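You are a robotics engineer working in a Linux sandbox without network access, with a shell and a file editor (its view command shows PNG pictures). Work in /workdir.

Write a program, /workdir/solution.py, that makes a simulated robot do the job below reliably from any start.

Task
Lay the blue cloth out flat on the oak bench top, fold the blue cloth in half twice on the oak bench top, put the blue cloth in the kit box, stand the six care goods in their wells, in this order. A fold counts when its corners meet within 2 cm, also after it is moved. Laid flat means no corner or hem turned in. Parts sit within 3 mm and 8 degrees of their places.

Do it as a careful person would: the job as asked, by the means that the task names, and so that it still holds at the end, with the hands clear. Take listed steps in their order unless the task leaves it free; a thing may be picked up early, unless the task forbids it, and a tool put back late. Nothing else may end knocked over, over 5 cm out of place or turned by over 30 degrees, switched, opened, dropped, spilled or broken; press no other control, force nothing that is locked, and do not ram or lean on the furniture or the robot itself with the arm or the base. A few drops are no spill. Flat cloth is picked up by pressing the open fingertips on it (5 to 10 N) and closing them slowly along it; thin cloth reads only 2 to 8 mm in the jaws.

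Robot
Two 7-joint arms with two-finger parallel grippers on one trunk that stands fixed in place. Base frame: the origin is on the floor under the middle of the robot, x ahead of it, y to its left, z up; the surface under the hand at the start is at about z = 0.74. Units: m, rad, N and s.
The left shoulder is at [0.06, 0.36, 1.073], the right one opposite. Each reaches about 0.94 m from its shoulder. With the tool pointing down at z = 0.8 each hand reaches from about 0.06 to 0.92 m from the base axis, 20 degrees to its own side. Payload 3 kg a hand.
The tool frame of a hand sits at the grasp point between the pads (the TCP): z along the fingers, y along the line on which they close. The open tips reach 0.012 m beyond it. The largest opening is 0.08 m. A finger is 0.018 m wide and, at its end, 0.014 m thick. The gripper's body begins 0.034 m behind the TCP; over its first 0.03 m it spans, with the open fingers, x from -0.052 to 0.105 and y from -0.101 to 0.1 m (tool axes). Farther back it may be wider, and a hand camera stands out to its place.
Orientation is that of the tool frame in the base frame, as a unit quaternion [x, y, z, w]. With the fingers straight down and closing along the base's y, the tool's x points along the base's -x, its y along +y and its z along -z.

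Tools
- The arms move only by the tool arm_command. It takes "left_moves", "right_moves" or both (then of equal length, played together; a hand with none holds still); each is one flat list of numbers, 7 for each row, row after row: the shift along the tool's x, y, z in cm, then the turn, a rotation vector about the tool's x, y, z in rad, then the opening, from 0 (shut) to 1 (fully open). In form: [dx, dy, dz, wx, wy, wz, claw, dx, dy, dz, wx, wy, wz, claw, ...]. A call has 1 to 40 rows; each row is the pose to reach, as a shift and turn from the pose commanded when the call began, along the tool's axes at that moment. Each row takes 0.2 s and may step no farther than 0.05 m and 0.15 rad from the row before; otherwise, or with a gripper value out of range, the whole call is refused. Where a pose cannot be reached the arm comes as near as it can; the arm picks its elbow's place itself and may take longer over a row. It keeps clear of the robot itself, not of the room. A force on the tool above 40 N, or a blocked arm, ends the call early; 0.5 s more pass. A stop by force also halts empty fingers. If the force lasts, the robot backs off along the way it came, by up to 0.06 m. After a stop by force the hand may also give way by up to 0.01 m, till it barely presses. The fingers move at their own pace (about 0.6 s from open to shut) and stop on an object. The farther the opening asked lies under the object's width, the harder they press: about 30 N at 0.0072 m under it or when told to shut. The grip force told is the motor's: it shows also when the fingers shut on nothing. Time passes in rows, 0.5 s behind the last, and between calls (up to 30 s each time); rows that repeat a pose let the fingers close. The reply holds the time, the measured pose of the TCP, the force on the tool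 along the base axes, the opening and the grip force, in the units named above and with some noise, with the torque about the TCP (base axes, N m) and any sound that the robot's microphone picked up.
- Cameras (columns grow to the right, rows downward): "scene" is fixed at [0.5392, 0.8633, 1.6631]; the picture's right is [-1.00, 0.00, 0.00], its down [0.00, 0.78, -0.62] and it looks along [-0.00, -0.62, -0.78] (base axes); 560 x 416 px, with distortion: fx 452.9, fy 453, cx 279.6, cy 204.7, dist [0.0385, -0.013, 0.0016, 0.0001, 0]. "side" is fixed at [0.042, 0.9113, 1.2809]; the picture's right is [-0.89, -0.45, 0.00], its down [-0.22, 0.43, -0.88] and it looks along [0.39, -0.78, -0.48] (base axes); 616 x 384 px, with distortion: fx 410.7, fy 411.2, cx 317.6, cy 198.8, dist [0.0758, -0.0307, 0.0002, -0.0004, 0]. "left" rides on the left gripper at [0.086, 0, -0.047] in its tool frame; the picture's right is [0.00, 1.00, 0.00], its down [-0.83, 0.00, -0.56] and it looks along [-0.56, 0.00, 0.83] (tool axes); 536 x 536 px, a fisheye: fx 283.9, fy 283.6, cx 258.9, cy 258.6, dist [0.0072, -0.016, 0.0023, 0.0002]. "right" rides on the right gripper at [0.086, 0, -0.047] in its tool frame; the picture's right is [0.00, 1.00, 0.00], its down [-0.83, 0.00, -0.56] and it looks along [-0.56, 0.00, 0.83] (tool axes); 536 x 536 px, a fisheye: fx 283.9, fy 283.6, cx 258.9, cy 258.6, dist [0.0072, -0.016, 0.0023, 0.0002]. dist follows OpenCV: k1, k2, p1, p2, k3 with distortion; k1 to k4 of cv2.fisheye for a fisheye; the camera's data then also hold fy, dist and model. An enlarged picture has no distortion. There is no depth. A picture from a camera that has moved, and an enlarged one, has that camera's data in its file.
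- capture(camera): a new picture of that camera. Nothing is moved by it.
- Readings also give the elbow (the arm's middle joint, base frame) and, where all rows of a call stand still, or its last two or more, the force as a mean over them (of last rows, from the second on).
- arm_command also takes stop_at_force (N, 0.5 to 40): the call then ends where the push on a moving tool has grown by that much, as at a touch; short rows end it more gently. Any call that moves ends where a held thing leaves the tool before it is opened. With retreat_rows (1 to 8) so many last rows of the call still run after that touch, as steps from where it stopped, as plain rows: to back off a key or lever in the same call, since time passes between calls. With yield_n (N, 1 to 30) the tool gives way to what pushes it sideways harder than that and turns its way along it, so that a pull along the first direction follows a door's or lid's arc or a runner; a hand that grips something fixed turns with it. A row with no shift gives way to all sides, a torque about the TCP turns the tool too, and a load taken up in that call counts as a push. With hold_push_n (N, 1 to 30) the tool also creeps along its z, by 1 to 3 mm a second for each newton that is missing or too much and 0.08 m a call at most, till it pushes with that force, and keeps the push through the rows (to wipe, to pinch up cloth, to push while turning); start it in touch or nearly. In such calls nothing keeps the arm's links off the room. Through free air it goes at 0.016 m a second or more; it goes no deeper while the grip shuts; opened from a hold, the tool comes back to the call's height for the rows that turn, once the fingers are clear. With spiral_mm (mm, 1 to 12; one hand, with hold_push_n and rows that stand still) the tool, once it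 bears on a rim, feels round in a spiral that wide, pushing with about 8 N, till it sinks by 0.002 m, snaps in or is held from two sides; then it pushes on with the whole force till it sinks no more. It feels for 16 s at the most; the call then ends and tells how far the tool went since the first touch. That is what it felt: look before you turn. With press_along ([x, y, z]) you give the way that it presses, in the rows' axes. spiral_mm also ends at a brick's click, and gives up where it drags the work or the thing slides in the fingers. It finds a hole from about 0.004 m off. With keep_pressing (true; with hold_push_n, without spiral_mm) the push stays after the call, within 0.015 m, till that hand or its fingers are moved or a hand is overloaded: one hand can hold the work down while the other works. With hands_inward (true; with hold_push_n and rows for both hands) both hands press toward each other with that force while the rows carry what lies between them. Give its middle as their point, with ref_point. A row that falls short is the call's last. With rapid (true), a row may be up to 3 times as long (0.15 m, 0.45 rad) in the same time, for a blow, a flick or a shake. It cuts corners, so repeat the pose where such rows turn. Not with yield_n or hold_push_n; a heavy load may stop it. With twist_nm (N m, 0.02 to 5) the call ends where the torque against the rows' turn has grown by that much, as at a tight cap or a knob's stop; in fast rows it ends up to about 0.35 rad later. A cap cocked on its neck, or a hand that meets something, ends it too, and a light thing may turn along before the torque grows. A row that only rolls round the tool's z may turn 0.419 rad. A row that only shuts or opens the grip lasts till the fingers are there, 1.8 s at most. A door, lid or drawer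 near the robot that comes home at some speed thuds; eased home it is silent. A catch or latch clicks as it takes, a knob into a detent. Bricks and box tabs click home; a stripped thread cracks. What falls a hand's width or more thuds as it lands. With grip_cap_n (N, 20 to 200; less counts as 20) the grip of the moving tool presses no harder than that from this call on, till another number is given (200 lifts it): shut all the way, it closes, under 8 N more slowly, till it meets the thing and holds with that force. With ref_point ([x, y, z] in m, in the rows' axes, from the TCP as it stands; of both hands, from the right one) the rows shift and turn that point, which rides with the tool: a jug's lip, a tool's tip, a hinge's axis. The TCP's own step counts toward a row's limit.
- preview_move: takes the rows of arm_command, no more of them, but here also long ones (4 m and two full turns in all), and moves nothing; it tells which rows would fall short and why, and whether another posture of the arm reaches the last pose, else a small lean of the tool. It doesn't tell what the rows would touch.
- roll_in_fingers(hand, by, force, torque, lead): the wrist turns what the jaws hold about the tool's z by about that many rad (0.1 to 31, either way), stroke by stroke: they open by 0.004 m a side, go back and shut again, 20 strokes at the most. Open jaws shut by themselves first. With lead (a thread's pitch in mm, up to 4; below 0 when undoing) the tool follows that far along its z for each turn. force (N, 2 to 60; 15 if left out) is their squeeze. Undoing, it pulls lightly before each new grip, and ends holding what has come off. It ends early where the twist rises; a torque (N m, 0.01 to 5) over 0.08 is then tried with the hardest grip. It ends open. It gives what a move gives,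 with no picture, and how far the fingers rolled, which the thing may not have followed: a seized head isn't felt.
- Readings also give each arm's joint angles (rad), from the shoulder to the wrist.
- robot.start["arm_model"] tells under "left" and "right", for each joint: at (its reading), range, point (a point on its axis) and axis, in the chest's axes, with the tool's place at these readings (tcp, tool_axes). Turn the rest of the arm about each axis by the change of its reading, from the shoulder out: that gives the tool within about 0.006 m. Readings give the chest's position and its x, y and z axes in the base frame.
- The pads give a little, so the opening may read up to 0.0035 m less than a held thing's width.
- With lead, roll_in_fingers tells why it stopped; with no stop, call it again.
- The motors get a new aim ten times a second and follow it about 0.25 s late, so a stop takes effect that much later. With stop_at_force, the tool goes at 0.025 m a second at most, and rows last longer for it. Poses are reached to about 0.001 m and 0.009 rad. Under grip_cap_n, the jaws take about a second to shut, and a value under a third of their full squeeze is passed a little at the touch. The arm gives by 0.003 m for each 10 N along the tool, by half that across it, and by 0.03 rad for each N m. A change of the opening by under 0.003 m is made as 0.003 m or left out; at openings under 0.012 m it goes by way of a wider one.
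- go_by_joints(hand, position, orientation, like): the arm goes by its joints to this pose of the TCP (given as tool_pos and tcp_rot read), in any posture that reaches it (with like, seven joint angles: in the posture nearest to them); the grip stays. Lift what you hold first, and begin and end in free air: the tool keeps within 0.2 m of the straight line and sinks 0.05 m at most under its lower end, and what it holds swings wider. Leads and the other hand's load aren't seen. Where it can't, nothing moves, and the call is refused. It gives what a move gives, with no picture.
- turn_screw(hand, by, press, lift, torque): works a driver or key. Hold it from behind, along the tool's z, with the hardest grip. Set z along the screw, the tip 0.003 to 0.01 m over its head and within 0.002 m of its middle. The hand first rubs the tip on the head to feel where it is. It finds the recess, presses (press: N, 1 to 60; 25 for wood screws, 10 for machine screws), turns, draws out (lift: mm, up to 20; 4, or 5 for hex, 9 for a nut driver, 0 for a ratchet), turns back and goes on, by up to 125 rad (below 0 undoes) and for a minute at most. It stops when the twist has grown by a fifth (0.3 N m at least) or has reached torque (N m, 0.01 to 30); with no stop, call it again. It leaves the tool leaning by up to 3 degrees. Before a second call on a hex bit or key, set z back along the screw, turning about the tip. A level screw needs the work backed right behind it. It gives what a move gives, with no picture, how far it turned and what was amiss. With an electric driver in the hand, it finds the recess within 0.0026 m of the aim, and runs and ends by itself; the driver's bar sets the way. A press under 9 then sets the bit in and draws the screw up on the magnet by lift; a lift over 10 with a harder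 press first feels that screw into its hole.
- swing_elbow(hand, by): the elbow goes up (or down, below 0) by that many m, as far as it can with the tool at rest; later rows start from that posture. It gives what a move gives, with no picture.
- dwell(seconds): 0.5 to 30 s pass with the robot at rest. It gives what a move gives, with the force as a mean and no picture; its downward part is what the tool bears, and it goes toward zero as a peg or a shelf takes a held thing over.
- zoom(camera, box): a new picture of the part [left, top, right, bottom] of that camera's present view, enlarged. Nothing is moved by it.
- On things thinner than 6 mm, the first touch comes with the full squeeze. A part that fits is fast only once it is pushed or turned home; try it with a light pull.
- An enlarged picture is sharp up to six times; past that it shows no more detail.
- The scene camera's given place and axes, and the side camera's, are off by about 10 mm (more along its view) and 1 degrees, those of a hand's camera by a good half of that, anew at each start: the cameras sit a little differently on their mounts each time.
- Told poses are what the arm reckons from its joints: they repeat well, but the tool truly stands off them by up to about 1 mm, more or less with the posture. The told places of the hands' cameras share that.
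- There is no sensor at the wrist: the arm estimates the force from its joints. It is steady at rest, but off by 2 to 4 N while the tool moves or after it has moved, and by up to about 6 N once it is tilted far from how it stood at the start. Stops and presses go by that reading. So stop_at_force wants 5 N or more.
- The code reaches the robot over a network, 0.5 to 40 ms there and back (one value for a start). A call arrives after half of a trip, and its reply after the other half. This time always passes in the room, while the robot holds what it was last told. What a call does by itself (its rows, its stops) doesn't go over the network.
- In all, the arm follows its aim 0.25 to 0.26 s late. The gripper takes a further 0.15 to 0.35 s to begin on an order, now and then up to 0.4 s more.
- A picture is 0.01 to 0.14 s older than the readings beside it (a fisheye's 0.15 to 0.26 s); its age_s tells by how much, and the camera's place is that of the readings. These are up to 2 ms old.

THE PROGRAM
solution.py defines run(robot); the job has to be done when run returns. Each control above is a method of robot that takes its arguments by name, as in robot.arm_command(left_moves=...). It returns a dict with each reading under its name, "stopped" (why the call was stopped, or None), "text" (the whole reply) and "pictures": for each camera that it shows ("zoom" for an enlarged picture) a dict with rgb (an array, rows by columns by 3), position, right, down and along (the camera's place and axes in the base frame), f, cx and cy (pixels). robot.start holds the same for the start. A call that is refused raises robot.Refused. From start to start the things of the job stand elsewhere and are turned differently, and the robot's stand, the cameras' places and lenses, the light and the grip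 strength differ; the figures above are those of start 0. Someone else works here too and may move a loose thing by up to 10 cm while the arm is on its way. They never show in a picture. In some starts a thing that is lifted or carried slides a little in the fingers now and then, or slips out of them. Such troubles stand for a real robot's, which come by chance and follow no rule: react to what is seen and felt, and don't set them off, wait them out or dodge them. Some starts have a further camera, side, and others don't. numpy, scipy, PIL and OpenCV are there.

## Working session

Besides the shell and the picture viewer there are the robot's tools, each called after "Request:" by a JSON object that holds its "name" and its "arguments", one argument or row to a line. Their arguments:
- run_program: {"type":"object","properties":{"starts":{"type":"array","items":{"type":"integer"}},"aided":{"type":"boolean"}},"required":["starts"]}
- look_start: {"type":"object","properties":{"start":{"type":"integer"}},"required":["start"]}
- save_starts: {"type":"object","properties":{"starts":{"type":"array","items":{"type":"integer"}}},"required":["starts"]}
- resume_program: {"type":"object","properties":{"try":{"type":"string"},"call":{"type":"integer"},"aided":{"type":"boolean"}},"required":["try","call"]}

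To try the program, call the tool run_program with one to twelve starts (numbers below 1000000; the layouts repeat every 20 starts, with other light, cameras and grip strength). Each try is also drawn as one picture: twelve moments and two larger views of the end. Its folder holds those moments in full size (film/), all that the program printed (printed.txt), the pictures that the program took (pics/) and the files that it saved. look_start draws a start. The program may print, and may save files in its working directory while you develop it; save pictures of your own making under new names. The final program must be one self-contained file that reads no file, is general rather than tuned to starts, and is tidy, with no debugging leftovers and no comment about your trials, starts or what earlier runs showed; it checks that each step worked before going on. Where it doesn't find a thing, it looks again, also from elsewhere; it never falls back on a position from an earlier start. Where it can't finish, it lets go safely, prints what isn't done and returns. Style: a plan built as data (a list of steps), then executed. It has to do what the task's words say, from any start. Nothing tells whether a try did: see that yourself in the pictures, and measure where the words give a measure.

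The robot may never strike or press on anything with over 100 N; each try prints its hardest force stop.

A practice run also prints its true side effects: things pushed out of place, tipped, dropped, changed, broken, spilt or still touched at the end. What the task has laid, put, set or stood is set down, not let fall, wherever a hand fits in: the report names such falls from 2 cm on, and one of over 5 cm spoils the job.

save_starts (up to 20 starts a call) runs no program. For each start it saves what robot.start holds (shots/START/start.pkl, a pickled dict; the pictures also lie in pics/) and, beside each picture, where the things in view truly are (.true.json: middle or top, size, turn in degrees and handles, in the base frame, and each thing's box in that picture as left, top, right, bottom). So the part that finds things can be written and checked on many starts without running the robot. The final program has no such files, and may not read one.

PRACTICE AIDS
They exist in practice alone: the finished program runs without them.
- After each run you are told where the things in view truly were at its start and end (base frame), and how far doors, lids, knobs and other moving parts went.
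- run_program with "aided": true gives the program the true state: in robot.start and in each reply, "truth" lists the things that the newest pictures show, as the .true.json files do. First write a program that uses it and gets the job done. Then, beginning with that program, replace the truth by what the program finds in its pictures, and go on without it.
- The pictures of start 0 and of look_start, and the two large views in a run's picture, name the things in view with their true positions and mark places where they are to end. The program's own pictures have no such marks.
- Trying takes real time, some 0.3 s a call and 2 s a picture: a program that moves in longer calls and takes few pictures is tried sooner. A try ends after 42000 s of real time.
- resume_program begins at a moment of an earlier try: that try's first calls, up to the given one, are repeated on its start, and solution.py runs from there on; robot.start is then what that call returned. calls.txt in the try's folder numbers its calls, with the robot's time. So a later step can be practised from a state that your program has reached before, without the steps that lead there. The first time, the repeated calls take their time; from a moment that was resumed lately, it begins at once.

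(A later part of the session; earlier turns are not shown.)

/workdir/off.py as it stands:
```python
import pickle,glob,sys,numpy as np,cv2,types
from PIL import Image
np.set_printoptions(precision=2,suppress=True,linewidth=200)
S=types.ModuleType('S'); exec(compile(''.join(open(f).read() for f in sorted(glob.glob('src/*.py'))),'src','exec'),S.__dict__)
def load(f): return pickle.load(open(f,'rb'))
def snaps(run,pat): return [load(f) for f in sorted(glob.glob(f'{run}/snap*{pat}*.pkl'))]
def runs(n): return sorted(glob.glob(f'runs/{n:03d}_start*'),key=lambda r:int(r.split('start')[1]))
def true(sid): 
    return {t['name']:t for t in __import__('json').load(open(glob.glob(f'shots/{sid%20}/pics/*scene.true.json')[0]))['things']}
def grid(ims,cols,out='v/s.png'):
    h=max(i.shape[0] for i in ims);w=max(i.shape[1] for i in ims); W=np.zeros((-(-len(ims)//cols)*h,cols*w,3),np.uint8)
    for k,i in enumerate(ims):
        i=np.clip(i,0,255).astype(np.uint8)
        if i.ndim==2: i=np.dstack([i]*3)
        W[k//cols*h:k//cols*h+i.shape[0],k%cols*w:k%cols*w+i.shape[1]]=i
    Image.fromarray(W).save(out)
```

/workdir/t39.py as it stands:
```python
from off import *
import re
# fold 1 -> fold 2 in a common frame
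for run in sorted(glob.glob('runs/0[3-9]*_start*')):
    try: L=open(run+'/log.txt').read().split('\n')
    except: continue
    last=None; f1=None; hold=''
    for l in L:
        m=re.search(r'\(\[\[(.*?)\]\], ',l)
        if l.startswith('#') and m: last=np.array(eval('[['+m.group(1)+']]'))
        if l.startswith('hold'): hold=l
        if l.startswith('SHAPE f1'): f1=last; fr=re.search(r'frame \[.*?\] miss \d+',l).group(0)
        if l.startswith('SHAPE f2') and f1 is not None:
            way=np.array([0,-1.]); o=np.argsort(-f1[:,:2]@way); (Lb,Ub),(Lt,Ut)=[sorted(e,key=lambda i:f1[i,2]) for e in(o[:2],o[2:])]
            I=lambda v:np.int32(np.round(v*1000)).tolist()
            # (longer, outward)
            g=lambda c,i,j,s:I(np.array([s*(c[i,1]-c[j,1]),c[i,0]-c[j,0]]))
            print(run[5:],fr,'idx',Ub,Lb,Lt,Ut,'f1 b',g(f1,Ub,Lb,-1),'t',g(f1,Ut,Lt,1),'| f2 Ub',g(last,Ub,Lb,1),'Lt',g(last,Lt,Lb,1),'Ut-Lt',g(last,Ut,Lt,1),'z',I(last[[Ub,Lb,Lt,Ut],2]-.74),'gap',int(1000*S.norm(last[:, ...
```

```bash
cd /workdir; wc -l dev/*; ls runs | sed 's/_start.*//' | uniq -c | awk '{printf "%s:%s ",$2,$1}'; echo; for f in dev/fold.py dev/k.py dev/x.py dev/y.py dev/z.py; do echo "=== $f"; cut -c1-220 $f | head -60; done
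```

```text
   45 dev/cyc.py
   19 dev/e1.py
    7 dev/e10.py
   16 dev/e11.py
   52 dev/e12.py
   16 dev/e2.py
   64 dev/e3.py
   42 dev/e4.py
   18 dev/e5.py
   22 dev/e6.py
   43 dev/e7.py
   25 dev/e8.py
   68 dev/e9.py
   76 dev/fold.py
   68 dev/full.py
  245 dev/g_cloth_008.txt
   19 dev/goods_test.py
   41 dev/hooks.py
   38 dev/k.py
  120 dev/lib.py
   22 dev/res.py
   37 dev/x.py
   22 dev/y.py
   13 dev/z.py
 1138 total
002:1 003:4 004:9 005:8 006:12 007:8 008:12 009:1 010:1 011:12 012:1 013:1 014:1 015:1 016:1 017:1 018:1 019:1 020:1 021:1 022:1 023:1 024:1 025:1 026:1 027:1 028:1 029:1 030:1 031:1 032:1 033:1 034:1 035:1 036:1 037:12 038:12 039:12 040:1 041:1 042:1 043:1 044:1 045:1 046:1 047:1 048:1 049:1 050:1 051:12 052:1 053:12 054:1 055:1 056:1 057:1 058:1 059:1 060:12 061:12 
=== dev/fold.py
def fold(self,centre,across,pair_end,facing,end,gap,force=7,sweep=.13,low=.105,wipe=True):
    arms=self.arms; turn=wrap(pair_end-heading(across)); width=norm(across); way=unit(facing)
    found=self.pinch_pair([(centre+SIDE[h]*across/2,heading(across),gap) for h in HANDS])
    if not found: raise Trouble('no pair')
    poses=found[1]; log('FOLD',[np.array(p) for p in poses.values()],turn)
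    self.pinch(poses,force=force)
    top=BENCH_Z+.165; start=end-way*(sweep+.12)
    arms.go(self.carry(poses,[(centre,top,0,width)]+[(centre+(start-centre)*k,top,turn*k,width) for k in(.33,.67,1)]),step=.025,rest=2)
    self.check_hold(HANDS)
    arms.look('left'); c=np.array(_TR['blue cloth']['own_corners']); log('hang',np.int32(np.c_[turned(c[:,:2]-start,-facing),c[:,2]-top]*1000).tolist())
    arms.go(self.carry(poses,[(start,BENCH_Z+.15,turn,width),(end-.12*way,BENCH_Z+low,turn,width),(end-.015*way,TOUCH_Z+.012,turn,width),(end,TOUCH_Z+.003,turn,width)]),step=.025)
    if wipe: self.slip_off(HANDS,way)
    else:
        arms.set_gap(HANDS,.02); arms.go({h:[within_reach(h,shifted(arms.pose(h),SIDE[h]*.03*unit(pair_end),.08))] for h in HANDS},step=.02)
    self.spine=(end,facing)
def midline(s):
    c=np.array([v.xy for v in s.corners]); m=(c+np.roll(c,-1,0))/2
    across=max((m[0]-m[2],m[1]-m[3]),key=lambda d:abs(d[1])); return c.mean(0),across*np.sign(across[1])*(1-.044/norm(across))
def drag(self,lift=.055,back=.012,ahead=.04,tip=.003):
    arms,room=self.arms,self.room; R='right'; xy,facing=self.spine; way=unit(facing); gap=back+ahead
    pose=min((p for c,p in self.pinch_poses(R,xy+way*(ahead-back)/2,facing+np.pi/2,gap)),key=lambda p:abs(pitch_of(p))+.01*abs(p.yaw))
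    pose=pose._replace(z=BENCH_Z+TIP+tip); self.come_down({R:pose})
    arms.go({R:[shifted(pose,(xy-xy_of(pose))*k)._replace(gap=gap*(1-k)) for k in np.linspace(0,1,7)]},rest=3); log('regrip',arms.gap(R)); arms.look(R)
    self.check_hold([R]); pose=arms.pose(R); into=unit(room.box_heading()); turn=wrap(room.box_heading()-facing)
    at=lambda d,z,k=1:Pose(*(room.bay+into*d),z,pose.yaw+turn*k,0,0,0.)
    z=BENCH_Z+TIP+lift
    arms.go({R:[shifted(pose,way*.03,.015),at(-.17,z),at(-.06,z)]},step=.02); arms.look(R); arms.call('capture',camera='scene')
    arms.go({R:[at(-.01,z),at(.04,BENCH_Z+TIP+.016),at(.052,BENCH_Z+TIP+.011)]},step=.02)
    arms.set_gap([R],.018); arms.go({R:[shifted(arms.pose(R),(0,0),.1)]},step=.02)
def strip_line(s,toward):
    c=np.array([v.xy for v in s.corners]); m=(c+np.roll(c,-1,0))/2
    across=min((m[0]-m[2],m[1]-m[3]),key=norm); return c.mean(0),across*np.sign(across@toward)
def fold_one(self,centre,across,facing,end,gap,force=7,sweep=.16,low=.095,stroke=0,roll=0):
    arms=self.arms; R='right'; way=unit(facing); turn=wrap(facing+np.pi/2-heading(across),0,np.pi)
    pose=self.pinch_poses(R,centre,heading(across),gap)[0][1]; log('FOLD1',np.array(pose),turn)
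    self.pinch({R:pose},force=force); top=BENCH_Z+.165; start=end-way*(sweep+.12)
    at=lambda xy,z,k=1:within_reach(R,Pose(*xy,z,pose.yaw+turn*k,0,0,0.))
    arms.go({R:[at(centre,top,0),at(start,top)]},step=.025,rest=2)
    arms.look(R); c=np.array(_TR['blue cloth']['own_corners']); log('hang',np.int32(np.c_[turned(c[:,:2]-start,-facing),c[:,2]-top]*1000).tolist())
    lean=lambda p,k:p._replace(lean_x=p.lean_x-way[0]*k,lean_y=p.lean_y-way[1]*k)
    if roll:
        h=BENCH_Z+.103*np.sin(roll)-.034*np.cos(roll)+.012
        arms.go({R:[at(start,BENCH_Z+.15),lean(at(end-.12*way,BENCH_Z+low),roll),lean(at(end-.02*way,h),roll),lean(at(end,h),roll)]},step=.025)
        arms.set_gap([R],.016); arms.go({R:[shifted(arms.pose(R),way*.02,.005),shifted(arms.pose(R),way*.05,.05)]},step=.015); self.spine=(end,facing); return
    arms.go({R:[at(start,BENCH_Z+.15),at(end-.12*way,BENCH_Z+low),at(end-.015*way,TOUCH_Z+.012),at(end,TOUCH_Z+.003)]},step=.025)
    arms.set_gap([R],.02)
    if stroke:
        arms.move({R:[shifted(arms.pose(R),way*stroke)]},step=.003,lead=7,hold_push_n=4)
    arms.go({R:[shifted(arms.pose(R),(0,0),.08)]},step=.02); self.spine=(end,facing)
def drag2(self,s,deep=.022,gap=.034,force=6,lift=.055,last=.062):
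    arms,room=self.arms,self.room; R='right'; into=unit(room.box_heading())
    c=np.array([v.xy for v in s.corners]); a,b=c[np.argsort(-c@into)[:2]]; way=unit(wrap(heading(a-b)+np.pi/2,heading(into),np.pi))
    edge=s.points[np.abs(cross(s.points-(a+b)/2,way))<.01]; edge=edge[np.argmax(edge@way)]; line=(a+b)/2+way*((edge-(a+b)/2)@way-deep)
    pose=self.pinch_poses(R,line+way*gap/2,heading(way)+np.pi/2,gap)[0][1]
    self.pinch({R:pose._replace(z=pose.z+.004)},{R:-way*gap/2},force); arms.look(R)
    pose=arms.pose(R); turn=wrap(heading(into)-heading(way))
    at=lambda d,z,k=1:Pose(*(room.bay+into*d),z,pose.yaw+turn*k,0,0,0.)
    z=BENCH_Z+TIP+lift
    arms.go({R:[shifted(pose,way*.03,.005),at(-.17,z),at(-.06,z),at(-.02,z),at(.045,BENCH_Z+TIP+.016),at(last,BENCH_Z+TIP+.011)]},step=.02)
    arms.set_gap([R],.024); arms.go({R:[shifted(arms.pose(R),(0,0),.1)]},step=.02)
=== dev/k.py
V={}
def corners(): return np.array(_TR['blue cloth']['own_corners'])
def tell(tag):
    c=corners(); t=_TR['blue cloth']; log('RES',tag,'open',t['lies_open'],np.int32([1000*norm(c[i]-c[j]) for i,j in((0,1),(1,2),(2,3),(3,0),(0,2),(1,3))]),np.int32(1000*(c-[0,0,.74])).tolist())
def closeup(a,k,tag,size=50):
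    TAG[0]=tag; r=a.call('capture',camera='scene'); p=r['pictures']['scene']; tell(tag)
    for cam in('scene','side'):
        p=a.robot.start['pictures'].get(cam) if cam=='side' and 'pictures' in a.robot.start else p
        if cam=='side':
            try: p=a.call('capture',camera='side')['pictures']['side']
            except Trouble: continue
        d=(corners()[k]-p['position']); u=p['cx']+p['f']*(d@p['right'])/(d@p['along']); v=p['cy']+p['f']*(d@p['down'])/(d@p['along'])
        with suppress(Trouble): a.call('zoom',camera=cam,box=[int(u-size),int(v-size),int(u+size),int(v+size)])
def near_look(a,C,h,k,tag):
    c=corners(); out=unit(heading(c[k,:2]-c[:,:2].mean(0))); yaw=wrap(heading(-out),middle_yaw(h,c[k,:2])); o='right' if h=='left' else 'left'
    for y in(yaw,yaw+np.pi):
        p=Pose(*c[k,:2],.80,wrap(y,middle_yaw(h,c[k,:2])))
        if in_reach(h,p): a.travel({h:p,o:C.aside(o)},rest=1); TAG[0]=tag; a.look(h); return
def run(robot):
    V.update(variant()); a,room,C=rebuild(robot,'053_start62'); Sp=Spreader(C); TAG[0]='see'; s=C.see(room.work); tell('begin')
    c=corners(); vs=[min(s.vertices,key=lambda v:norm(v.xy-c[k,:2])) for k in(2,1)]
    poses=C.pinch_pair([(v.xy+[-.034,-SIDE[h]*.016],np.pi/2,PINCH_GAP) for h,v in zip(HANDS,vs)])[1]; across=xy_of(poses['left'])-xy_of(poses['right'])
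    give={h:SIDE[h]*PINCH_GAP/2*abs(cross(unit(p.yaw),across))/norm(across) for h,p in poses.items()}
    C.pinch(poses,{h:-give[h]*across/norm(across) for h in HANDS}); m=middle_of(poses); turn=0; start=np.array([.72,.1]); way=np.array([-1.,0])
    a.go(C.carry(poses,[(m+(start-m)*k**2,.1+.24*k**.5,0) for k in np.linspace(.1,1,5)],a.span()),within=.04,rest=3); w=a.span()
    start=np.array([.76,.1]); end=room.work+way*.09
    a.go(C.carry(poses,[(start+(end-start)*k,h,0) for k,h in((0,.29),(.35,.235),(.92,.035),(1,.03))],w),step=.035); a.set_gap(HANDS,PINCH_GAP); C.rise(HANDS)
    TAG[0]='see'; s=C.see(room.work); tell('over')
    for up in(.0012,.0003,-.0005):
        c=corners(); out=unit(heading(c[3,:2]-c[1,:2])); edge=((s.points-c[3,:2])@out).max(); log('RES edge',edge)
        if edge<.008: break
        poses=C.pinch_pair([(c[3,:2]-.025*out,heading(out),0.),(c[3,:2]-.22*out,heading(out),0.)],SWINGS)[1]; C.come_down(poses)
        a.move({h:[poses[h]] for h in HANDS},rest=5,hold_push_n=8)
        p=poses['left']._replace(z=a.pose('left').z+up)
        a.move({'right':[a.pose('right')]},rest=3,hold_push_n=12,keep_pressing=True)
        a.move({'left':[p,shifted(p,out*(.025+2*edge+.01))]},step=.008)
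        C.rise(poses); TAG[0]='see'; s=C.see(room.work); tell('slid')
    near_look(a,C,'left',3,'near')
=== dev/x.py
V={}
def hurry(step): return False
def found(*a): pass
def hang(*a): pass
def corners(): return np.array(_TR['blue cloth']['own_corners'])
def plies(c,way):
    o=np.argsort(-c[:,:2]@way); (Lb,Ub),(Lt,Ut)=[sorted(e,key=lambda i:c[i,2]) for e in(o[:2],o[2:])]; return Ub,Lb,Lt,Ut
def tell(tag,o,way,hung=False):
    c=corners(); Ub,Lb,Lt,Ut=o; f=lambda d:[int(round(1000*(-d[2] if hung else -d[:2]@way))),int(round(1000*d[0]))]
    log('RES',tag,[f(c[i]-c[Lb]) for i in(Ub,Lt,Ut)],'gap',int(1000*norm(c[:,None,:2]-c[:,:2]).max()),'top',_TR['blue cloth']['top_z'])
def peek(a,tag):
    TAG[0]=tag; a.call('capture',camera='scene')
def run(robot):
    V.update(variant()); a,room,C=rebuild(robot,V.get('base','039_start54')); g=V.get; L='left'; way=unit(-np.pi/2)
    TAG[0]='see'; s=C.see(room.work); report('f1',s); o=plies(corners(),way)
    if g('iron'):
        centre,lines=s.middle_lines(); long=max(lines,key=norm); long=long/norm(long); spine=centre-[norm(min(lines,key=norm))/2-g('in',.006),0]
        for k in g('spots',(0,.045,-.045,.09,-.09,.118,-.118)):
            p=C.pinch_poses(L,spine+k*long,heading(long)+np.pi/2,.016)[0][1]; p=p._replace(z=p.z+.006)
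            if k==0: C.come_down({L:p})
            else: a.go({L:[shifted(a.pose(L),(0,0),.018),shifted(p,(0,0),.012),p]})
            a.move({L:[p]},rest=6,hold_push_n=g('iron'))
        C.rise([L]); s=C.see(room.work); report('f1',s)
    centre,lines=s.middle_lines(); ridge=wrap(heading(min(lines,key=norm)),0,np.pi)
    poses=C.pinch_one(L,centre+g('off',0)*unit(ridge)-way*g('bias',0),ridge,g('gap',FULL_GAP)); p=poses[L]; F=g('force',20)
    C.come_down(poses); a.move({L:[p]},rest=5,hold_push_n=F)
    a.move({L:[p._replace(z=a.pose(L).z,gap=x) for x in np.linspace(p.gap,g('narrow',.028),4)]},lead=2,rest=5,hold_push_n=F)
    C.lift(poses,g('up',.016),step=.006,rest=1); a.set_gap(poses,0.); log('hold',a.gap(L))
    end=np.array([room.bay[0],max(room.bay[1]+.23,0.)]); start=end-way*(g('sweep',.16)+.13); turn=wrap(heading(way)+np.pi/2-ridge,0,np.pi); roll=g('roll',0)
    def at(xy,h,r=0,t=turn): return within_reach(L,Pose(*xy,BENCH_Z+h,p.yaw+t,*(-way*r),0.))
    a.go({L:[at(xy_of(p),.17,0,0),at(start,.17)]},step=.025,rest=2)
    if g('peek'): a.go({'right':[Pose(.62,start[1]-.26,.86,np.pi/2,0,.3)]}); TAG[0]='hang'; a.look('right'); tell('hang',o,way,True); a.go({'right':[C.aside('right')]})
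    low=max(.021,.103*np.sin(roll)-.034*np.cos(roll)+.006)
    a.go({L:[at(start,.16,roll),at(end-.13*way,.105,roll),at(end-.015*way,low+.009,roll),at(end,low,roll)]},step=.025)
    a.set_gap(poses,.02)
    if roll: a.go({L:[shifted(a.pose(L),way*.02,.012)]},step=.012)
    C.rise(poses); TAG[0]='see'; s=C.see(end-.06*way); report('f2',s); tell('f2',o,way); return a,room,C,s,o
=== dev/y.py
def run(robot):
    V.update(variant()); a,room,C=rebuild(robot,V.get('base','039_start54')); g=V.get; H=g('hand','left')
    TAG[0]='see'; s=C.see(room.work); report('f1',s); Ub,Lb,Lt,Ut=plies(corners(),unit(-np.pi/2)); o=(Lt,Ut,Ub,Lb); W=unit(-np.pi/2)
    centre,lines=s.middle_lines(); long=max(lines,key=norm); long=long*np.sign(long[1]); way=long/norm(long); across=turned(way,-np.pi/2)
    centre=centre+g('off',0)*across
    edge=(s.points[np.abs(cross(s.points-centre,way))<.01]-centre)@way; A=centre+way*(edge.min()+.002); B=centre+way*(edge.max()-.002)
    deep,gap=g('deep',.026),g('gap',.04)
    poses=C.pinch_one(H,A+way*(deep-gap/2),heading(across),gap); lean=g('lean',0.)*way
    poses={H:poses[H]._replace(lean_x=poses[H].lean_x+lean[0],lean_y=poses[H].lean_y+lean[1],z=poses[H].z+.002)}; p=poses[H]
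    C.come_down(poses); F=g('force',20); narrow=g('narrow',.022); up=g('up',.012)
    a.move({H:[p]},rest=5,hold_push_n=F); z=a.pose(H).z
    a.move({H:[shifted(p,way*(gap-x)/2)._replace(z=z,gap=x) for x in np.linspace(gap,narrow,6)]},lead=2,rest=5,hold_push_n=F)
    C.lift(poses,up,step=.006,rest=1); a.set_gap(poses,0.); log('hold',a.gap(H)); deep-=up+.002
    start=xy_of(a.pose(H)); end=B-way*(deep-g('more',0.)); top=g('top',.075)
    def at(xy,h,r=0): return within_reach(H,Pose(*xy,BENCH_Z+h,p.yaw,*(-way*r),0.))
    a.go({H:[at(start+(end-start)*k,h) for k,h in((.03,.04),(.2,top*.85),(.45,top))]},step=.015); log('hold',a.gap(H))
    O='right' if H=='left' else 'left'
    peek(a,'mid'); c=corners(); log('RES mid',np.int32(1000*turned(c[[Lt,Ut,Ub,Lb],:2]-B,-heading(way))).tolist(),np.int32(1000*(c[[Lt,Ut,Ub,Lb],2]-BENCH_Z)).tolist())
    a.go({H:[at(start+(end-start)*k,h,r*g('roll',0)) for k,h,r in((.7,top*.9,.5),(.92,.045,1),(1,g('low',.028),1))]},step=.015,rest=1)
    peek(a,'laid'); c=corners(); log('RES laid',np.int32(1000*turned(c[[Lt,Ut,Ub,Lb],:2]-B,-heading(way))).tolist(),np.int32(1000*(c[[Lt,Ut,Ub,Lb],2]-BENCH_Z)).tolist())
    q=a.pose(H); a.move({H:[shifted(q,way*.012,.004)._replace(gap=.04),shifted(q,way*.03,.03)._replace(gap=.04)]},step=.005,lead=0)
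    C.rise(poses); TAG[0]='see'; s=C.see(B-.07*way); report('f2',s); tell('f2',o,W)
=== dev/z.py
_x=run
def run(robot):
    a,room,C,s,o=_x(robot); g=V.get; L=g('hand','left'); W=unit(-np.pi/2)
    for rep in range(g('reps',1)):
        p,q=sorted((k.xy for k in s.corners),key=lambda xy: xy@W)[2:]; m=(p+q)/2; w=unit(wrap(heading(p-q)+np.pi/2,heading(W),np.pi))
        m=m+g('off',0)*np.array([1,0]); deep,gap=g('deep',.022),g('gap',.034)
        edge=s.points[np.abs(cross(s.points-m,w))<.01]; xy=m+w*(((edge-m)@w).max()-deep+gap/2)
        poses=C.pinch_one(L,xy,heading(w)+np.pi/2,gap); poses={L:shifted(poses[L],(0,0),.004)}
        C.pinch(poses,{L:-w*gap/2},force=6)
        W=-W; end=np.array([.6,.06])+W*.07; start=end-W*.26; turn=wrap(heading(W)-heading(w),0,np.pi)
        a.go(C.carry(poses,[(xy-w*.05,.10,0),(xy-w*.1,.17,0),(start,.17,turn)]),step=.025,rest=2)
        a.go(C.carry(poses,[(start,.16,turn),(end-.13*W,.105,turn),(end-.015*W,.03,turn),(end,.021,turn)]),step=.025)
        a.set_gap(poses,.02); C.rise(poses); s=C.see(end-.06*W); report('f2',s); tell('after',o,W)
```

```bash
cd /workdir; sed -e "s#runs/0\[3-9\]\*_start\*#runs/'+sys.argv[1]+'_start*#" -e "s/if l.startswith('hold'): hold=l/if l.startswith('GATHER'): hold='     '+l[7:13]/" t39.py > t39b.py; python3 t39b.py 061; grep -h -A4 'DOWN' runs/061_start88/log.txt | grep -B3 -A3 "hold_push_n': 20" | cut -c1-230 | head -40
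```

```text
061_start80 frame [144 289] miss 4 idx 0 3 2 1 f1 b [-1, 8] t [-1, 3] | f2 Ub [-10, 18] Lt [36, -46] Ut-Lt [-21, 33] z [7, 1, 7, 10] gap 78 0.0028 frame [170 176] miss 41
061_start81 frame [146 280] miss 8 idx 0 3 2 1 f1 b [-1, -1] t [-25, -5] | f2 Ub [-18, 10] Lt [0, 11] Ut-Lt [-23, -7] z [1, 1, 10, 24] gap 24 0.0024 frame [144 155] miss 12
061_start82 frame [144 288] miss 7 idx 1 0 2 3 f1 b [-12, -5] t [1, -1] | f2 Ub [-35, -27] Lt [-6, 5] Ut-Lt [5, -3] z [0, 1, 4, 5] gap 44 0.003  frame [149 151] miss 8
061_start83 frame [145 290] miss 8 idx 2 1 0 3 f1 b [-2, 1] t [1, 4] | f2 Ub [-11, 14] Lt [4, -2] Ut-Lt [1, 1] z [4, 5, 5, 7] gap 21 0.0029 frame [148 153] miss 12
061_start83 frame [145 289] miss 6 idx 2 1 3 0 f1 b [0, 5] t [1, -2] | f2 Ub [-7, 9] Lt [3, -7] Ut-Lt [-1, 4] z [3, 1, 4, 3] gap 18 0.0029 frame [147 151] miss 10
061_start84 frame [147 285] miss 10 idx 2 3 0 1 f1 b [12, -1] t [-28, -31] | f2 Ub [24, -10] Lt [23, -14] Ut-Lt [-27, -31] z [2, 5, 7, 4] gap 45 0.0027 frame [151 155] miss 12
061_start85 frame [146 288] miss 7 idx 1 0 2 3 f1 b [-4, -6] t [0, -4] | f2 Ub [-18, -13] Lt [1, 2] Ut-Lt [1, -2] z [1, 3, 7, 6] gap 24 0.0029 frame [148 148] miss 5
061_start86 frame [144 292] miss 9 idx 2 1 0 3 f1 b [-2, 0] t [-3, 2] | f2 Ub [-9, 5] Lt [1, 3] Ut-Lt [-4, 2] z [1, 2, 3, 4] gap 10 0.0031 frame [145 149] miss 5
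061_start87 frame [144 289] miss 9 idx 2 1 3 0 f1 b [16, -4] t [4, 1] | f2 Ub [29, -14] Lt [15, 3] Ut-Lt [29, -67] z [1, 10, 22, 4] gap 77 0.0039 frame [149 159] miss 33
061_start87 frame [150 288] miss 15 idx 2 1 0 3 f1 b [1, 5] t [-17, 15] | f2 Ub [-20, 21] Lt [8, -5] Ut-Lt [-14, 5] z [2, 6, 3, 15] gap 38 0.0036 frame [152 157] miss 22
061_start88 frame [143 287] miss 4 idx 3 0 2 1 f1 b [7, -3] t [3, 0] | f2 Ub [11, -1] Lt [25, -8] Ut-Lt [3, -2] z [1, 1, 3, 8] gap 29 0.0025 frame [147 151] miss 12
061_start88 frame [144 283] miss 9 idx 3 2 1 0 f1 b [-9, 10] t [13, -1] | f2 Ub [6, -4] Lt [-10, 3] Ut-Lt [16, 5] z [1, 1, 6, 5] gap 17 0.0066 frame [146 148] miss 8
061_start89 frame [147 290] miss 6 idx 2 1 3 0 f1 b [4, 0] t [11, -3] | f2 Ub [2, 12] Lt [8, 2] Ut-Lt [8, -7] z [1, 13, 13, 13] gap 22 0.0029 frame [150 151] miss 10
061_start89 frame [142 295] miss 9 idx 2 1 3 0 f1 b [1, 6] t [0, -7] | f2 Ub [-13, 25] Lt [2, 2] Ut-Lt [-2, -4] z [2, 9, 9, 9] gap 29 0.0029 frame [148 161] miss 19
061_start90 frame [144 292] miss 8 idx 2 1 3 0 f1 b [4, 3] t [5, -4] | f2 Ub [-18, 25] Lt [-1, 2] Ut-Lt [0, 3] z [7, 8, 11, 11] gap 30 0.0029 frame [150 154] miss 15
061_start92 frame [144 292] miss 5 idx 1 0 3 2 f1 b [2, 0] t [-1, 3] | f2 Ub [-15, -6] Lt [26, -28] Ut-Lt [-6, 14] z [0, 18, 6, 12] gap 46 0.0029 frame [155 158] miss 15
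DOWN [array([ 0.4908,  0.1672,  0.758 , -0.0068])]
#153  n=19  real=1908 clk=295.5 L=[0.4919, 0.1682, 0.77, -0.006, 0.004, 0.004] F=[0.3, 0.3, 0.6] o=0.0796 g=0.0 e=0.2609 q3=-0.094 R=[0.58, -0.27, 0.9603, 1.568, -0.0057, 0.0] F=[0.5, 0.4, -1.7] o=0.0796 g=0.1 e=-0.3471 q3=0.202
#154  n=5  real=1916 clk=297.0 L=[0.4901, 0.1672, 0.7541, -0.008, -0.004, 0.0] F=[-0.6, 1.5, 2.3] o=0.0796 g=0.0 e=0.2567 q3=-0.073
#155  n=17 {'hold_push_n': 20} real=1968 clk=302.5 L=[0.4934, 0.1667, 0.754, -0.006, 0.006, -0.002] F=[-4.1, 4.7, 27.2] o=0.0264 g=2.4 e=0.256 q3=-0.073
#156  n=4  real=1985 clk=304.4 L=[0.4904, 0.1677, 0.7616, -0.008, -0.0, -0.002] F=[-1.0, 0.1, 0.2] o=0.029 g=0.0 e=0.2601 q3=-0.075
--
DOWN [array([ 0.5018,  0.1655,  0.758 , -0.0126])]
#165  n=19  real=2099 clk=324.4 L=[0.5013, 0.1657, 0.771, -0.012, -0.002, 0.002] F=[-1.1, 0.6, 0.1] o=0.0796 g=0.1 e=0.26 q3=-0.098 R=[0.5793, -0.2706, 0.9598, 1.568, 0.0042, -0.0042] F=[1.2, 2.0, -1.7] o=0.0796 g=0.0 e=-0.3473 q3
#166  n=5  real=2110 clk=325.9 L=[0.502, 0.1663, 0.7543, -0.014, 0.0, 0.0] F=[-1.6, -0.1, 4.8] o=0.0796 g=0.0 e=0.255 q3=-0.084
#167  n=17 {'hold_push_n': 20} real=2163 clk=331.5 L=[0.5046, 0.1646, 0.7539, -0.016, 0.006, -0.0] F=[-1.6, -0.4, 20.2] o=0.0272 g=0.1 e=0.2539 q3=-0.084
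#168  n=4  real=2173 clk=332.8 L=[0.5012, 0.1662, 0.7613, -0.016, 0.002, -0.0] F=[-0.7, 0.4, -1.0] o=0.0277 g=0.0 e=0.2571 q3=-0.089
--
DOWN [array([ 0.5534,  0.1635,  0.758 , -0.0155])]
#177  n=19  real=2285 clk=353.0 L=[0.5535, 0.1646, 0.7696, -0.018, 0.002, 0.004] F=[-0.9, 0.3, 0.6] o=0.0797 g=0.1 e=0.256 q3=-0.117 R=[0.5807, -0.2706, 0.9599, 1.568, 0.0042, 0.0042] F=[0.5, -1.3, -1.5] o=0.0796 g=0.1 e=-0.3468 q
#178  n=5  real=2294 clk=354.5 L=[0.5539, 0.1627, 0.7542, -0.012, -0.004, 0.002] F=[-1.2, -0.6, 1.9] o=0.0797 g=0.0 e=0.2519 q3=-0.103
#179  n=17 {'hold_push_n': 20} real=2338 clk=359.2 L=[0.556, 0.1627, 0.7541, -0.008, 0.008, -0.002] F=[-1.6, -0.6, 19.3] o=0.0276 g=2.4 e=0.2519 q3=-0.101
#180  n=4  real=2349 clk=360.6 L=[0.5534, 0.1632, 0.7611, -0.008, 0.002, -0.004] F=[-1.6, -0.7, 0.0] o=0.027 g=0.0 e=0.2551 q3=-0.103
--
DOWN [array([ 0.4913,  0.1619,  0.758 , -0.0336])]
#189  n=19  real=2463 clk=380.2 L=[0.4912, 0.1629, 0.7694, -0.038, 0.0, 0.002] F=[-1.8, -1.4, 0.8] o=0.08 g=0.2 e=0.2599 q3=-0.087 R=[0.5794, -0.2706, 0.9602, 1.568, -0.0057, 0.0] F=[1.2, -0.1, -1.6] o=0.0796 g=0.0 e=-0.347 q3=0.2
#190  n=5  real=2476 clk=381.7 L=[0.4918, 0.1615, 0.7541, -0.03, 0.002, -0.0] F=[-1.1, 0.3, 2.6] o=0.08 g=0.1 e=0.2538 q3=-0.075
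#191  n=17 {'hold_push_n': 20} real=2554 clk=387.6 L=[0.4943, 0.1597, 0.754, -0.034, 0.0059, -0.0041] F=[-1.3, -2.7, 20.2] o=0.027 g=0.0 e=0.2541 q3=-0.07
#192  n=4  real=2570 clk=388.9 L=[0.4916, 0.1612, 0.7606, -0.032, -0.0001, -0.006] F=[-1.8, -1.6, -0.2] o=0.0276 g=0.0 e=0.2579 q3=-0.07
--
DOWN [array([ 0.5274,  0.158 ,  0.758 , -0.0297])]
#201  n=19  real=2730 clk=409.2 L=[0.5283, 0.1584, 0.7693, -0.028, 0.0021, 0.006] F=[-2.5, 0.0, 1.2] o=0.08 g=0.0 e=0.255 q3=-0.106 R=[0.5794, -0.2705, 0.9601, 1.568, 0.0042, 0.0014] F=[-0.3, -1.4, -2.0] o=0.0796 g=0.0 e=-0.347 q3
#202  n=5  real=2744 clk=410.7 L=[0.5271, 0.1583, 0.7543, -0.028, 0.004, -0.0021] F=[-2.4, -0.1, 3.2] o=0.08 g=0.1 e=0.2521 q3=-0.087
#203  n=17 {'hold_push_n': 20} real=2822 clk=416.4 L=[0.5298, 0.1576, 0.754, -0.028, 0.004, -0.0021] F=[-2.2, 1.5, 19.1] o=0.0268 g=2.5 e=0.252 q3=-0.086
#204  n=4  real=2837 clk=417.8 L=[0.5274, 0.1582, 0.7616, -0.03, -0.0041, -0.0059] F=[-0.8, -0.9, 0.4] o=0.0263 g=0.2 e=0.255 q3=-0.084
--
DOWN [array([ 0.5389,  0.2863,  0.758 , -1.568 ]), array([0.5396, 0.0493, 0.758 , 1.5736])]
--
DOWN [array([ 0.4897,  0.1712,  0.758 , -0.0086])]
#330  n=19  real=4914 clk=709.1 L=[0.4898, 0.1729, 0.7707, -0.008, 0.002, 0.004] F=[-1.1, -0.1, 1.2] o=0.08 g=0.2 e=0.277 q3=-0.01 R=[0.5801, -0.2706, 0.9604, 1.5722, 0.0028, 0.0] F=[2.3, -1.1, -2.3] o=0.08 g=0.2 e=-0.336 q3=-0.19
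#331  n=5  real=4925 clk=710.6 L=[0.4897, 0.1708, 0.7541, -0.01, 0.004, -0.0] F=[-0.3, 0.3, 5.2] o=0.08 g=0.0 e=0.272 q3=-0.005
#332  n=17 {'hold_push_n': 20} real=4987 clk=715.9 L=[0.4911, 0.1697, 0.754, -0.01, 0.004, -0.002] F=[-7.6, 2.9, 32.0] o=0.0265 g=1.4 e=0.272 q3=-0.002
#333  n=4  real=5006 clk=717.7 L=[0.4893, 0.171, 0.7614, -0.01, -0.0, -0.002] F=[-1.1, -0.7, 0.4] o=0.0293 g=0.0 e=0.275 q3=0.0
--
DOWN [array([0.4976, 0.1741, 0.758 , 0.0161])]
#342  n=19  real=5165 clk=737.8 L=[0.4974, 0.173, 0.77, 0.01, 0.002, 0.0] F=[-0.8, -1.3, 0.9] o=0.08 g=0.0 e=0.277 q3=-0.01 R=[0.5795, -0.2703, 0.9602, 1.5736, 0.0057, 0.0] F=[0.8, -1.9, -3.0] o=0.08 g=0.1 e=-0.336 q3=-0.19
```

```bash
cd /workdir; grep -h '^G \(start\|c \|hang\|laid\)' runs/060_start{60,66,68,77}/log.txt | cut -c1-150; for r in 040 041 042 043 044 045 046 047 048 049 050 052 054 055 056 057 058 059; do echo "-- $r $(ls -d runs/${r}_*)"; grep -h '^VARIANT\|^RES\|^hold' runs/${r}_*/log.txt | cut -c1-170 | head -9; done
```

```text
G start idx 2 1 3 0 len [141, 128, 142, 144] lat [69, 52, 67, 64] z [1, 0, 1, 1] top 0.755
G c in [31, 28, 42, 43] lat [10, 9, 15, 18] z [1, 0, 2, 1] top 0.777 gap 0.0038 tq [0.25, -0.11, 0.02] F [-0.8  0.6  3.1]
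G hang len [1, 0, -8, -11] lat [29, 0, 26, 41] y [10, 21, 28, 14] z [48, 49, 57, 60] GAP 43
G laid len [-4, 0, -9, -14] lat [21, 0, 28, 35] y [105, 109, 100, 95] z [1, 12, 1, 1] GAP 39
G start idx 1 2 0 3 len [139, 146, 143, 138] lat [68, 69, 66, 70] z [1, 1, 1, 4] top 0.757
G start idx 2 1 0 3 len [142, 143, 143, 141] lat [68, 67, 63, 70] z [8, 1, 1, 3] top 0.753
G c in [21, 21, 20, 21] lat [-9, -8, -2, -4] z [7, 1, 1, 3] top 0.775 gap 0.0033 tq [0.02, -0.09, -0.06] F [-1.4  0.1  0.4]
G c in [25, 24, 22, 22] lat [-7, -5, 0, -5] z [7, 1, 1, 3] top 0.775 gap 0.0033 tq [-0.12, -0.19, -0.05] F [-2.1  1.  -0.1]
G hang len [-10, 0, 3, -2] lat [-6, 0, 4, 3] y [-26, -7, 15, 16] z [30, 20, 17, 22] GAP 44
G laid len [-14, 0, 5, 1] lat [5, 0, -3, -2] y [-407, -393, -388, -392] z [1, 3, 3, 7] GAP 20
G start idx 2 1 3 0 len [139, 142, 140, 144] lat [73, 69, 68, 65] z [9, 1, 1, 1] top 0.753
G c in [22, 23, 22, 22] lat [-6, -5, -6, -5] z [11, 1, 2, 2] top 0.773 gap 0.0034 tq [0.07, -0.13, 0.0] F [-1.6 -1.1  1. ]
G hang len [-6, 0, -11, 0] lat [19, 0, 2, -8] y [-4, 5, 32, 18] z [21, 15, 26, 15] GAP 40
G laid len [-2, 0, -3, 1] lat [-1, 0, -7, -1] y [-432, -430, -433, -429] z [1, 7, 7, 7] GAP 8
G start idx 2 3 1 0 len [140, 143, 127, 140] lat [68, 73, 50, 69] z [1, 1, 0, 7] top 0.754
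G c in [31, 32, 29, 32] lat [3, 2, 5, 6] z [2, 2, 0, 8] top 0.771 gap 0.0032 tq [-0.21, 0.2, -0.1] F [ 1.  1. -1.]
G hang len [-4, 0, -15, -9] lat [2, 0, -21, 1] y [1, 1, 1, 31] z [42, 38, 53, 47] GAP 37
G laid len [3, 0, -8, 1] lat [-4, 0, -21, 1] y [125, 122, 114, 123] z [1, 1, 3, 11] GAP 25
-- 040 runs/040_start36
VARIANT iron=12
hold 0.0025
RES hang [[1, -2], [20, -15], [6, -9]] gap 45 top 0.92
RES laid [[-1, -2], [22, -8], [11, 0]] gap 23 top 0.784
RES f2 [[-1, -3], [22, -8], [11, 0]] gap 23 top 0.78
-- 041 runs/041_start54
VARIANT roll=0.7
hold 0.0031
RES hang [[-11, 10], [-2, 3], [-3, -6]] gap 51 top 0.912
RES laid [[-12, 9], [0, 4], [2, -1]] gap 17 top 0.789
RES f2 [[-12, 10], [1, 5], [3, 0]] gap 18 top 0.76
-- 042 runs/042_start54
VARIANT off=0.03
hold 0.0031
RES hang [[-8, 5], [0, -1], [-4, -5]] gap 38 top 0.924
RES laid [[-12, 11], [-1, 2], [-2, 1]] gap 16 top 0.775
RES f2 [[-13, 11], [-2, 2], [-2, 1]] gap 17 top 0.76
-- 043 runs/043_start54
VARIANT deep=0.026
hold 0.0022
hold 0.0022
RES mid [[-4, -70], [-3, -71], [-147, -23], [-286, -64]] [1, 5, 79, 1]
RES laid [[-1, -70], [0, -71], [-25, -22], [-171, -99]] [1, 4, 34, 1]
RES f2 [[-2, -1], [-2, -35], [-171, 30]] gap 181 top 0.778
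-- 044 runs/044_start54
VARIANT deep=0.066,gap=0.058
hold 0.0039
hold 0.0039
RES mid [[-7, -71], [-8, -73], [-182, -55], [-175, -51]] [1, 5, 55, 44]
RES laid [[-6, -71], [-7, -73], [-87, -55], [-83, -52]] [1, 5, 12, 6]
RES f2 [[1, -3], [-68, -10], [-67, -16]] gap 69 top 0.778
-- 045 runs/045_start54
VARIANT deep=0.05,gap=0.058,lean=0.05
hold 0.0024
hold 0.0024
RES mid [[-2, -68], [-4, -71], [-199, -47], [-202, -40]] [1, 5, 67, 43]
RES laid [[-1, -69], [-2, -72], [-66, -58], [-79, -46]] [1, 5, 27, 23]
RES f2 [[1, -2], [8, -1], [-6, -4]] gap 14 top 0.778
-- 046 runs/046_start54
VARIANT deep=0.042,gap=0.05,lean=0.03,off=0.04
hold 0.0031
hold 0.0029
RES mid [[-8, -33], [-7, -34], [-160, -22], [-154, -34]] [1, 5, 99, 76]
RES laid [[-1, -31], [0, -33], [-20, -19], [-31, -36]] [1, 5, 58, 32]
RES f2 [[-2, -2], [29, -10], [1, 0]] gap 32 top 0.77
-- 047 runs/047_start54
VARIANT deep=0.042,gap=0.05,lean=0.03,narrow=0.018,up=0.008
hold 0.0105
hold 0.0104
RES mid [[-7, -70], [-6, -71], [-195, -50], [-289, -54]] [1, 5, 67, 10]
RES laid [[0, -72], [3, -71], [-65, -62], [-177, -90]] [1, 5, 24, 1]
RES f2 [[-4, 1], [1, -4], [-183, 20]] gap 185 top 0.778
-- 048 runs/048_start54
VARIANT reps=2
hold 0.0031
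RES f2 [[-12, 11], [-2, 2], [0, -1]] gap 16 top 0.759
hold {'left': 0.0044}
RES after [[-3, 3], [-3, 0], [-13, 5]] gap 13 top 0.759
hold {'left': 0.0032}
RES after [[-5, 1], [1, 6], [6, -2]] gap 11 top 0.756
-- 049 runs/049_start0
-- 050 runs/050_start1
-- 052 runs/052_start65
VARIANT quick=1
-- 054 runs/054_start62
VARIANT a=1
RES begin open 0.95 [278 275 245 237 386 343] [[417, -60, 7], [695, -64, 5], [692, 211, 10], [449, 175, 1]]
-- 055 runs/055_start62
VARIANT a=1
RES begin open 0.95 [278 275 245 237 386 343] [[417, -60, 7], [695, -64, 5], [692, 211, 10], [449, 175, 1]]
-- 056 runs/056_start62
VARIANT a=1
RES begin open 0.95 [278 275 245 237 386 343] [[417, -60, 7], [695, -64, 5], [692, 211, 10], [449, 175, 1]]
-- 057 runs/057_start62
VARIANT a=1
RES begin open 0.95 [278 275 245 237 386 343] [[417, -60, 7], [695, -64, 5], [692, 211, 10], [449, 175, 1]]
-- 058 runs/058_start62
VARIANT a=1
RES begin open 0.95 [278 275 245 237 386 343] [[417, -60, 7], [695, -64, 5], [692, 211, 10], [449, 175, 1]]
RES hang open 0.11 [230 275 185 229 338 310] [[704, -24, 84], [728, -38, 314], [728, 237, 298], [728, 202, 117]]
RES shake0 open 0.12 [230 276 185 227 338 310] [[745, -22, 83], [763, -39, 312], [787, 236, 298], [774, 201, 117]]
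RES shake1 open 0.13 [222 280 190 197 336 284] [[738, 50, 117], [766, -36, 320], [793, 234, 393], [772, 224, 203]]
RES over open 0.85 [235 278 164 239 338 309] [[677, -46, 1], [443, -64, 16], [461, 214, 6], [623, 187, 7]]
RES edge 0.032635578178561005
RES slid open 0.85 [237 278 165 241 338 311] [[716, 5, 1], [480, -10, 19], [501, 267, 6], [664, 241, 5]]
RES edge 0.03312937312408747
-- 059 runs/059_start62
VARIANT a=1
RES begin open 0.95 [278 275 245 237 386 343] [[417, -60, 7], [695, -64, 5], [692, 211, 10], [449, 175, 1]]
RES over open 0.83 [231 277 183 241 338 320] [[694, -35, 1], [464, -60, 14], [468, 217, 3], [649, 201, 25]]
RES edge 0.02244328899007579
RES slid open 0.72 [232 271 199 177 318 293] [[693, -23, 1], [465, -65, 13], [472, 206, 11], [664, 151, 18]]
RES edge 0.013190032031224002
RES slid open 0.82 [227 274 197 251 330 343] [[688, -54, 1], [461, -57, 14], [496, 215, 7], [692, 197, 23]]
RES edge 0.014782777088130106
RES slid open 0.68 [233 271 202 157 314 281] [[694, -40, 1], [461, -51, 14], [511, 216, 14], [687, 117, 1]]grep: runs/049_*/log.txt: No such file or directory
grep: runs/050_*/log.txt: No such file or directory
```

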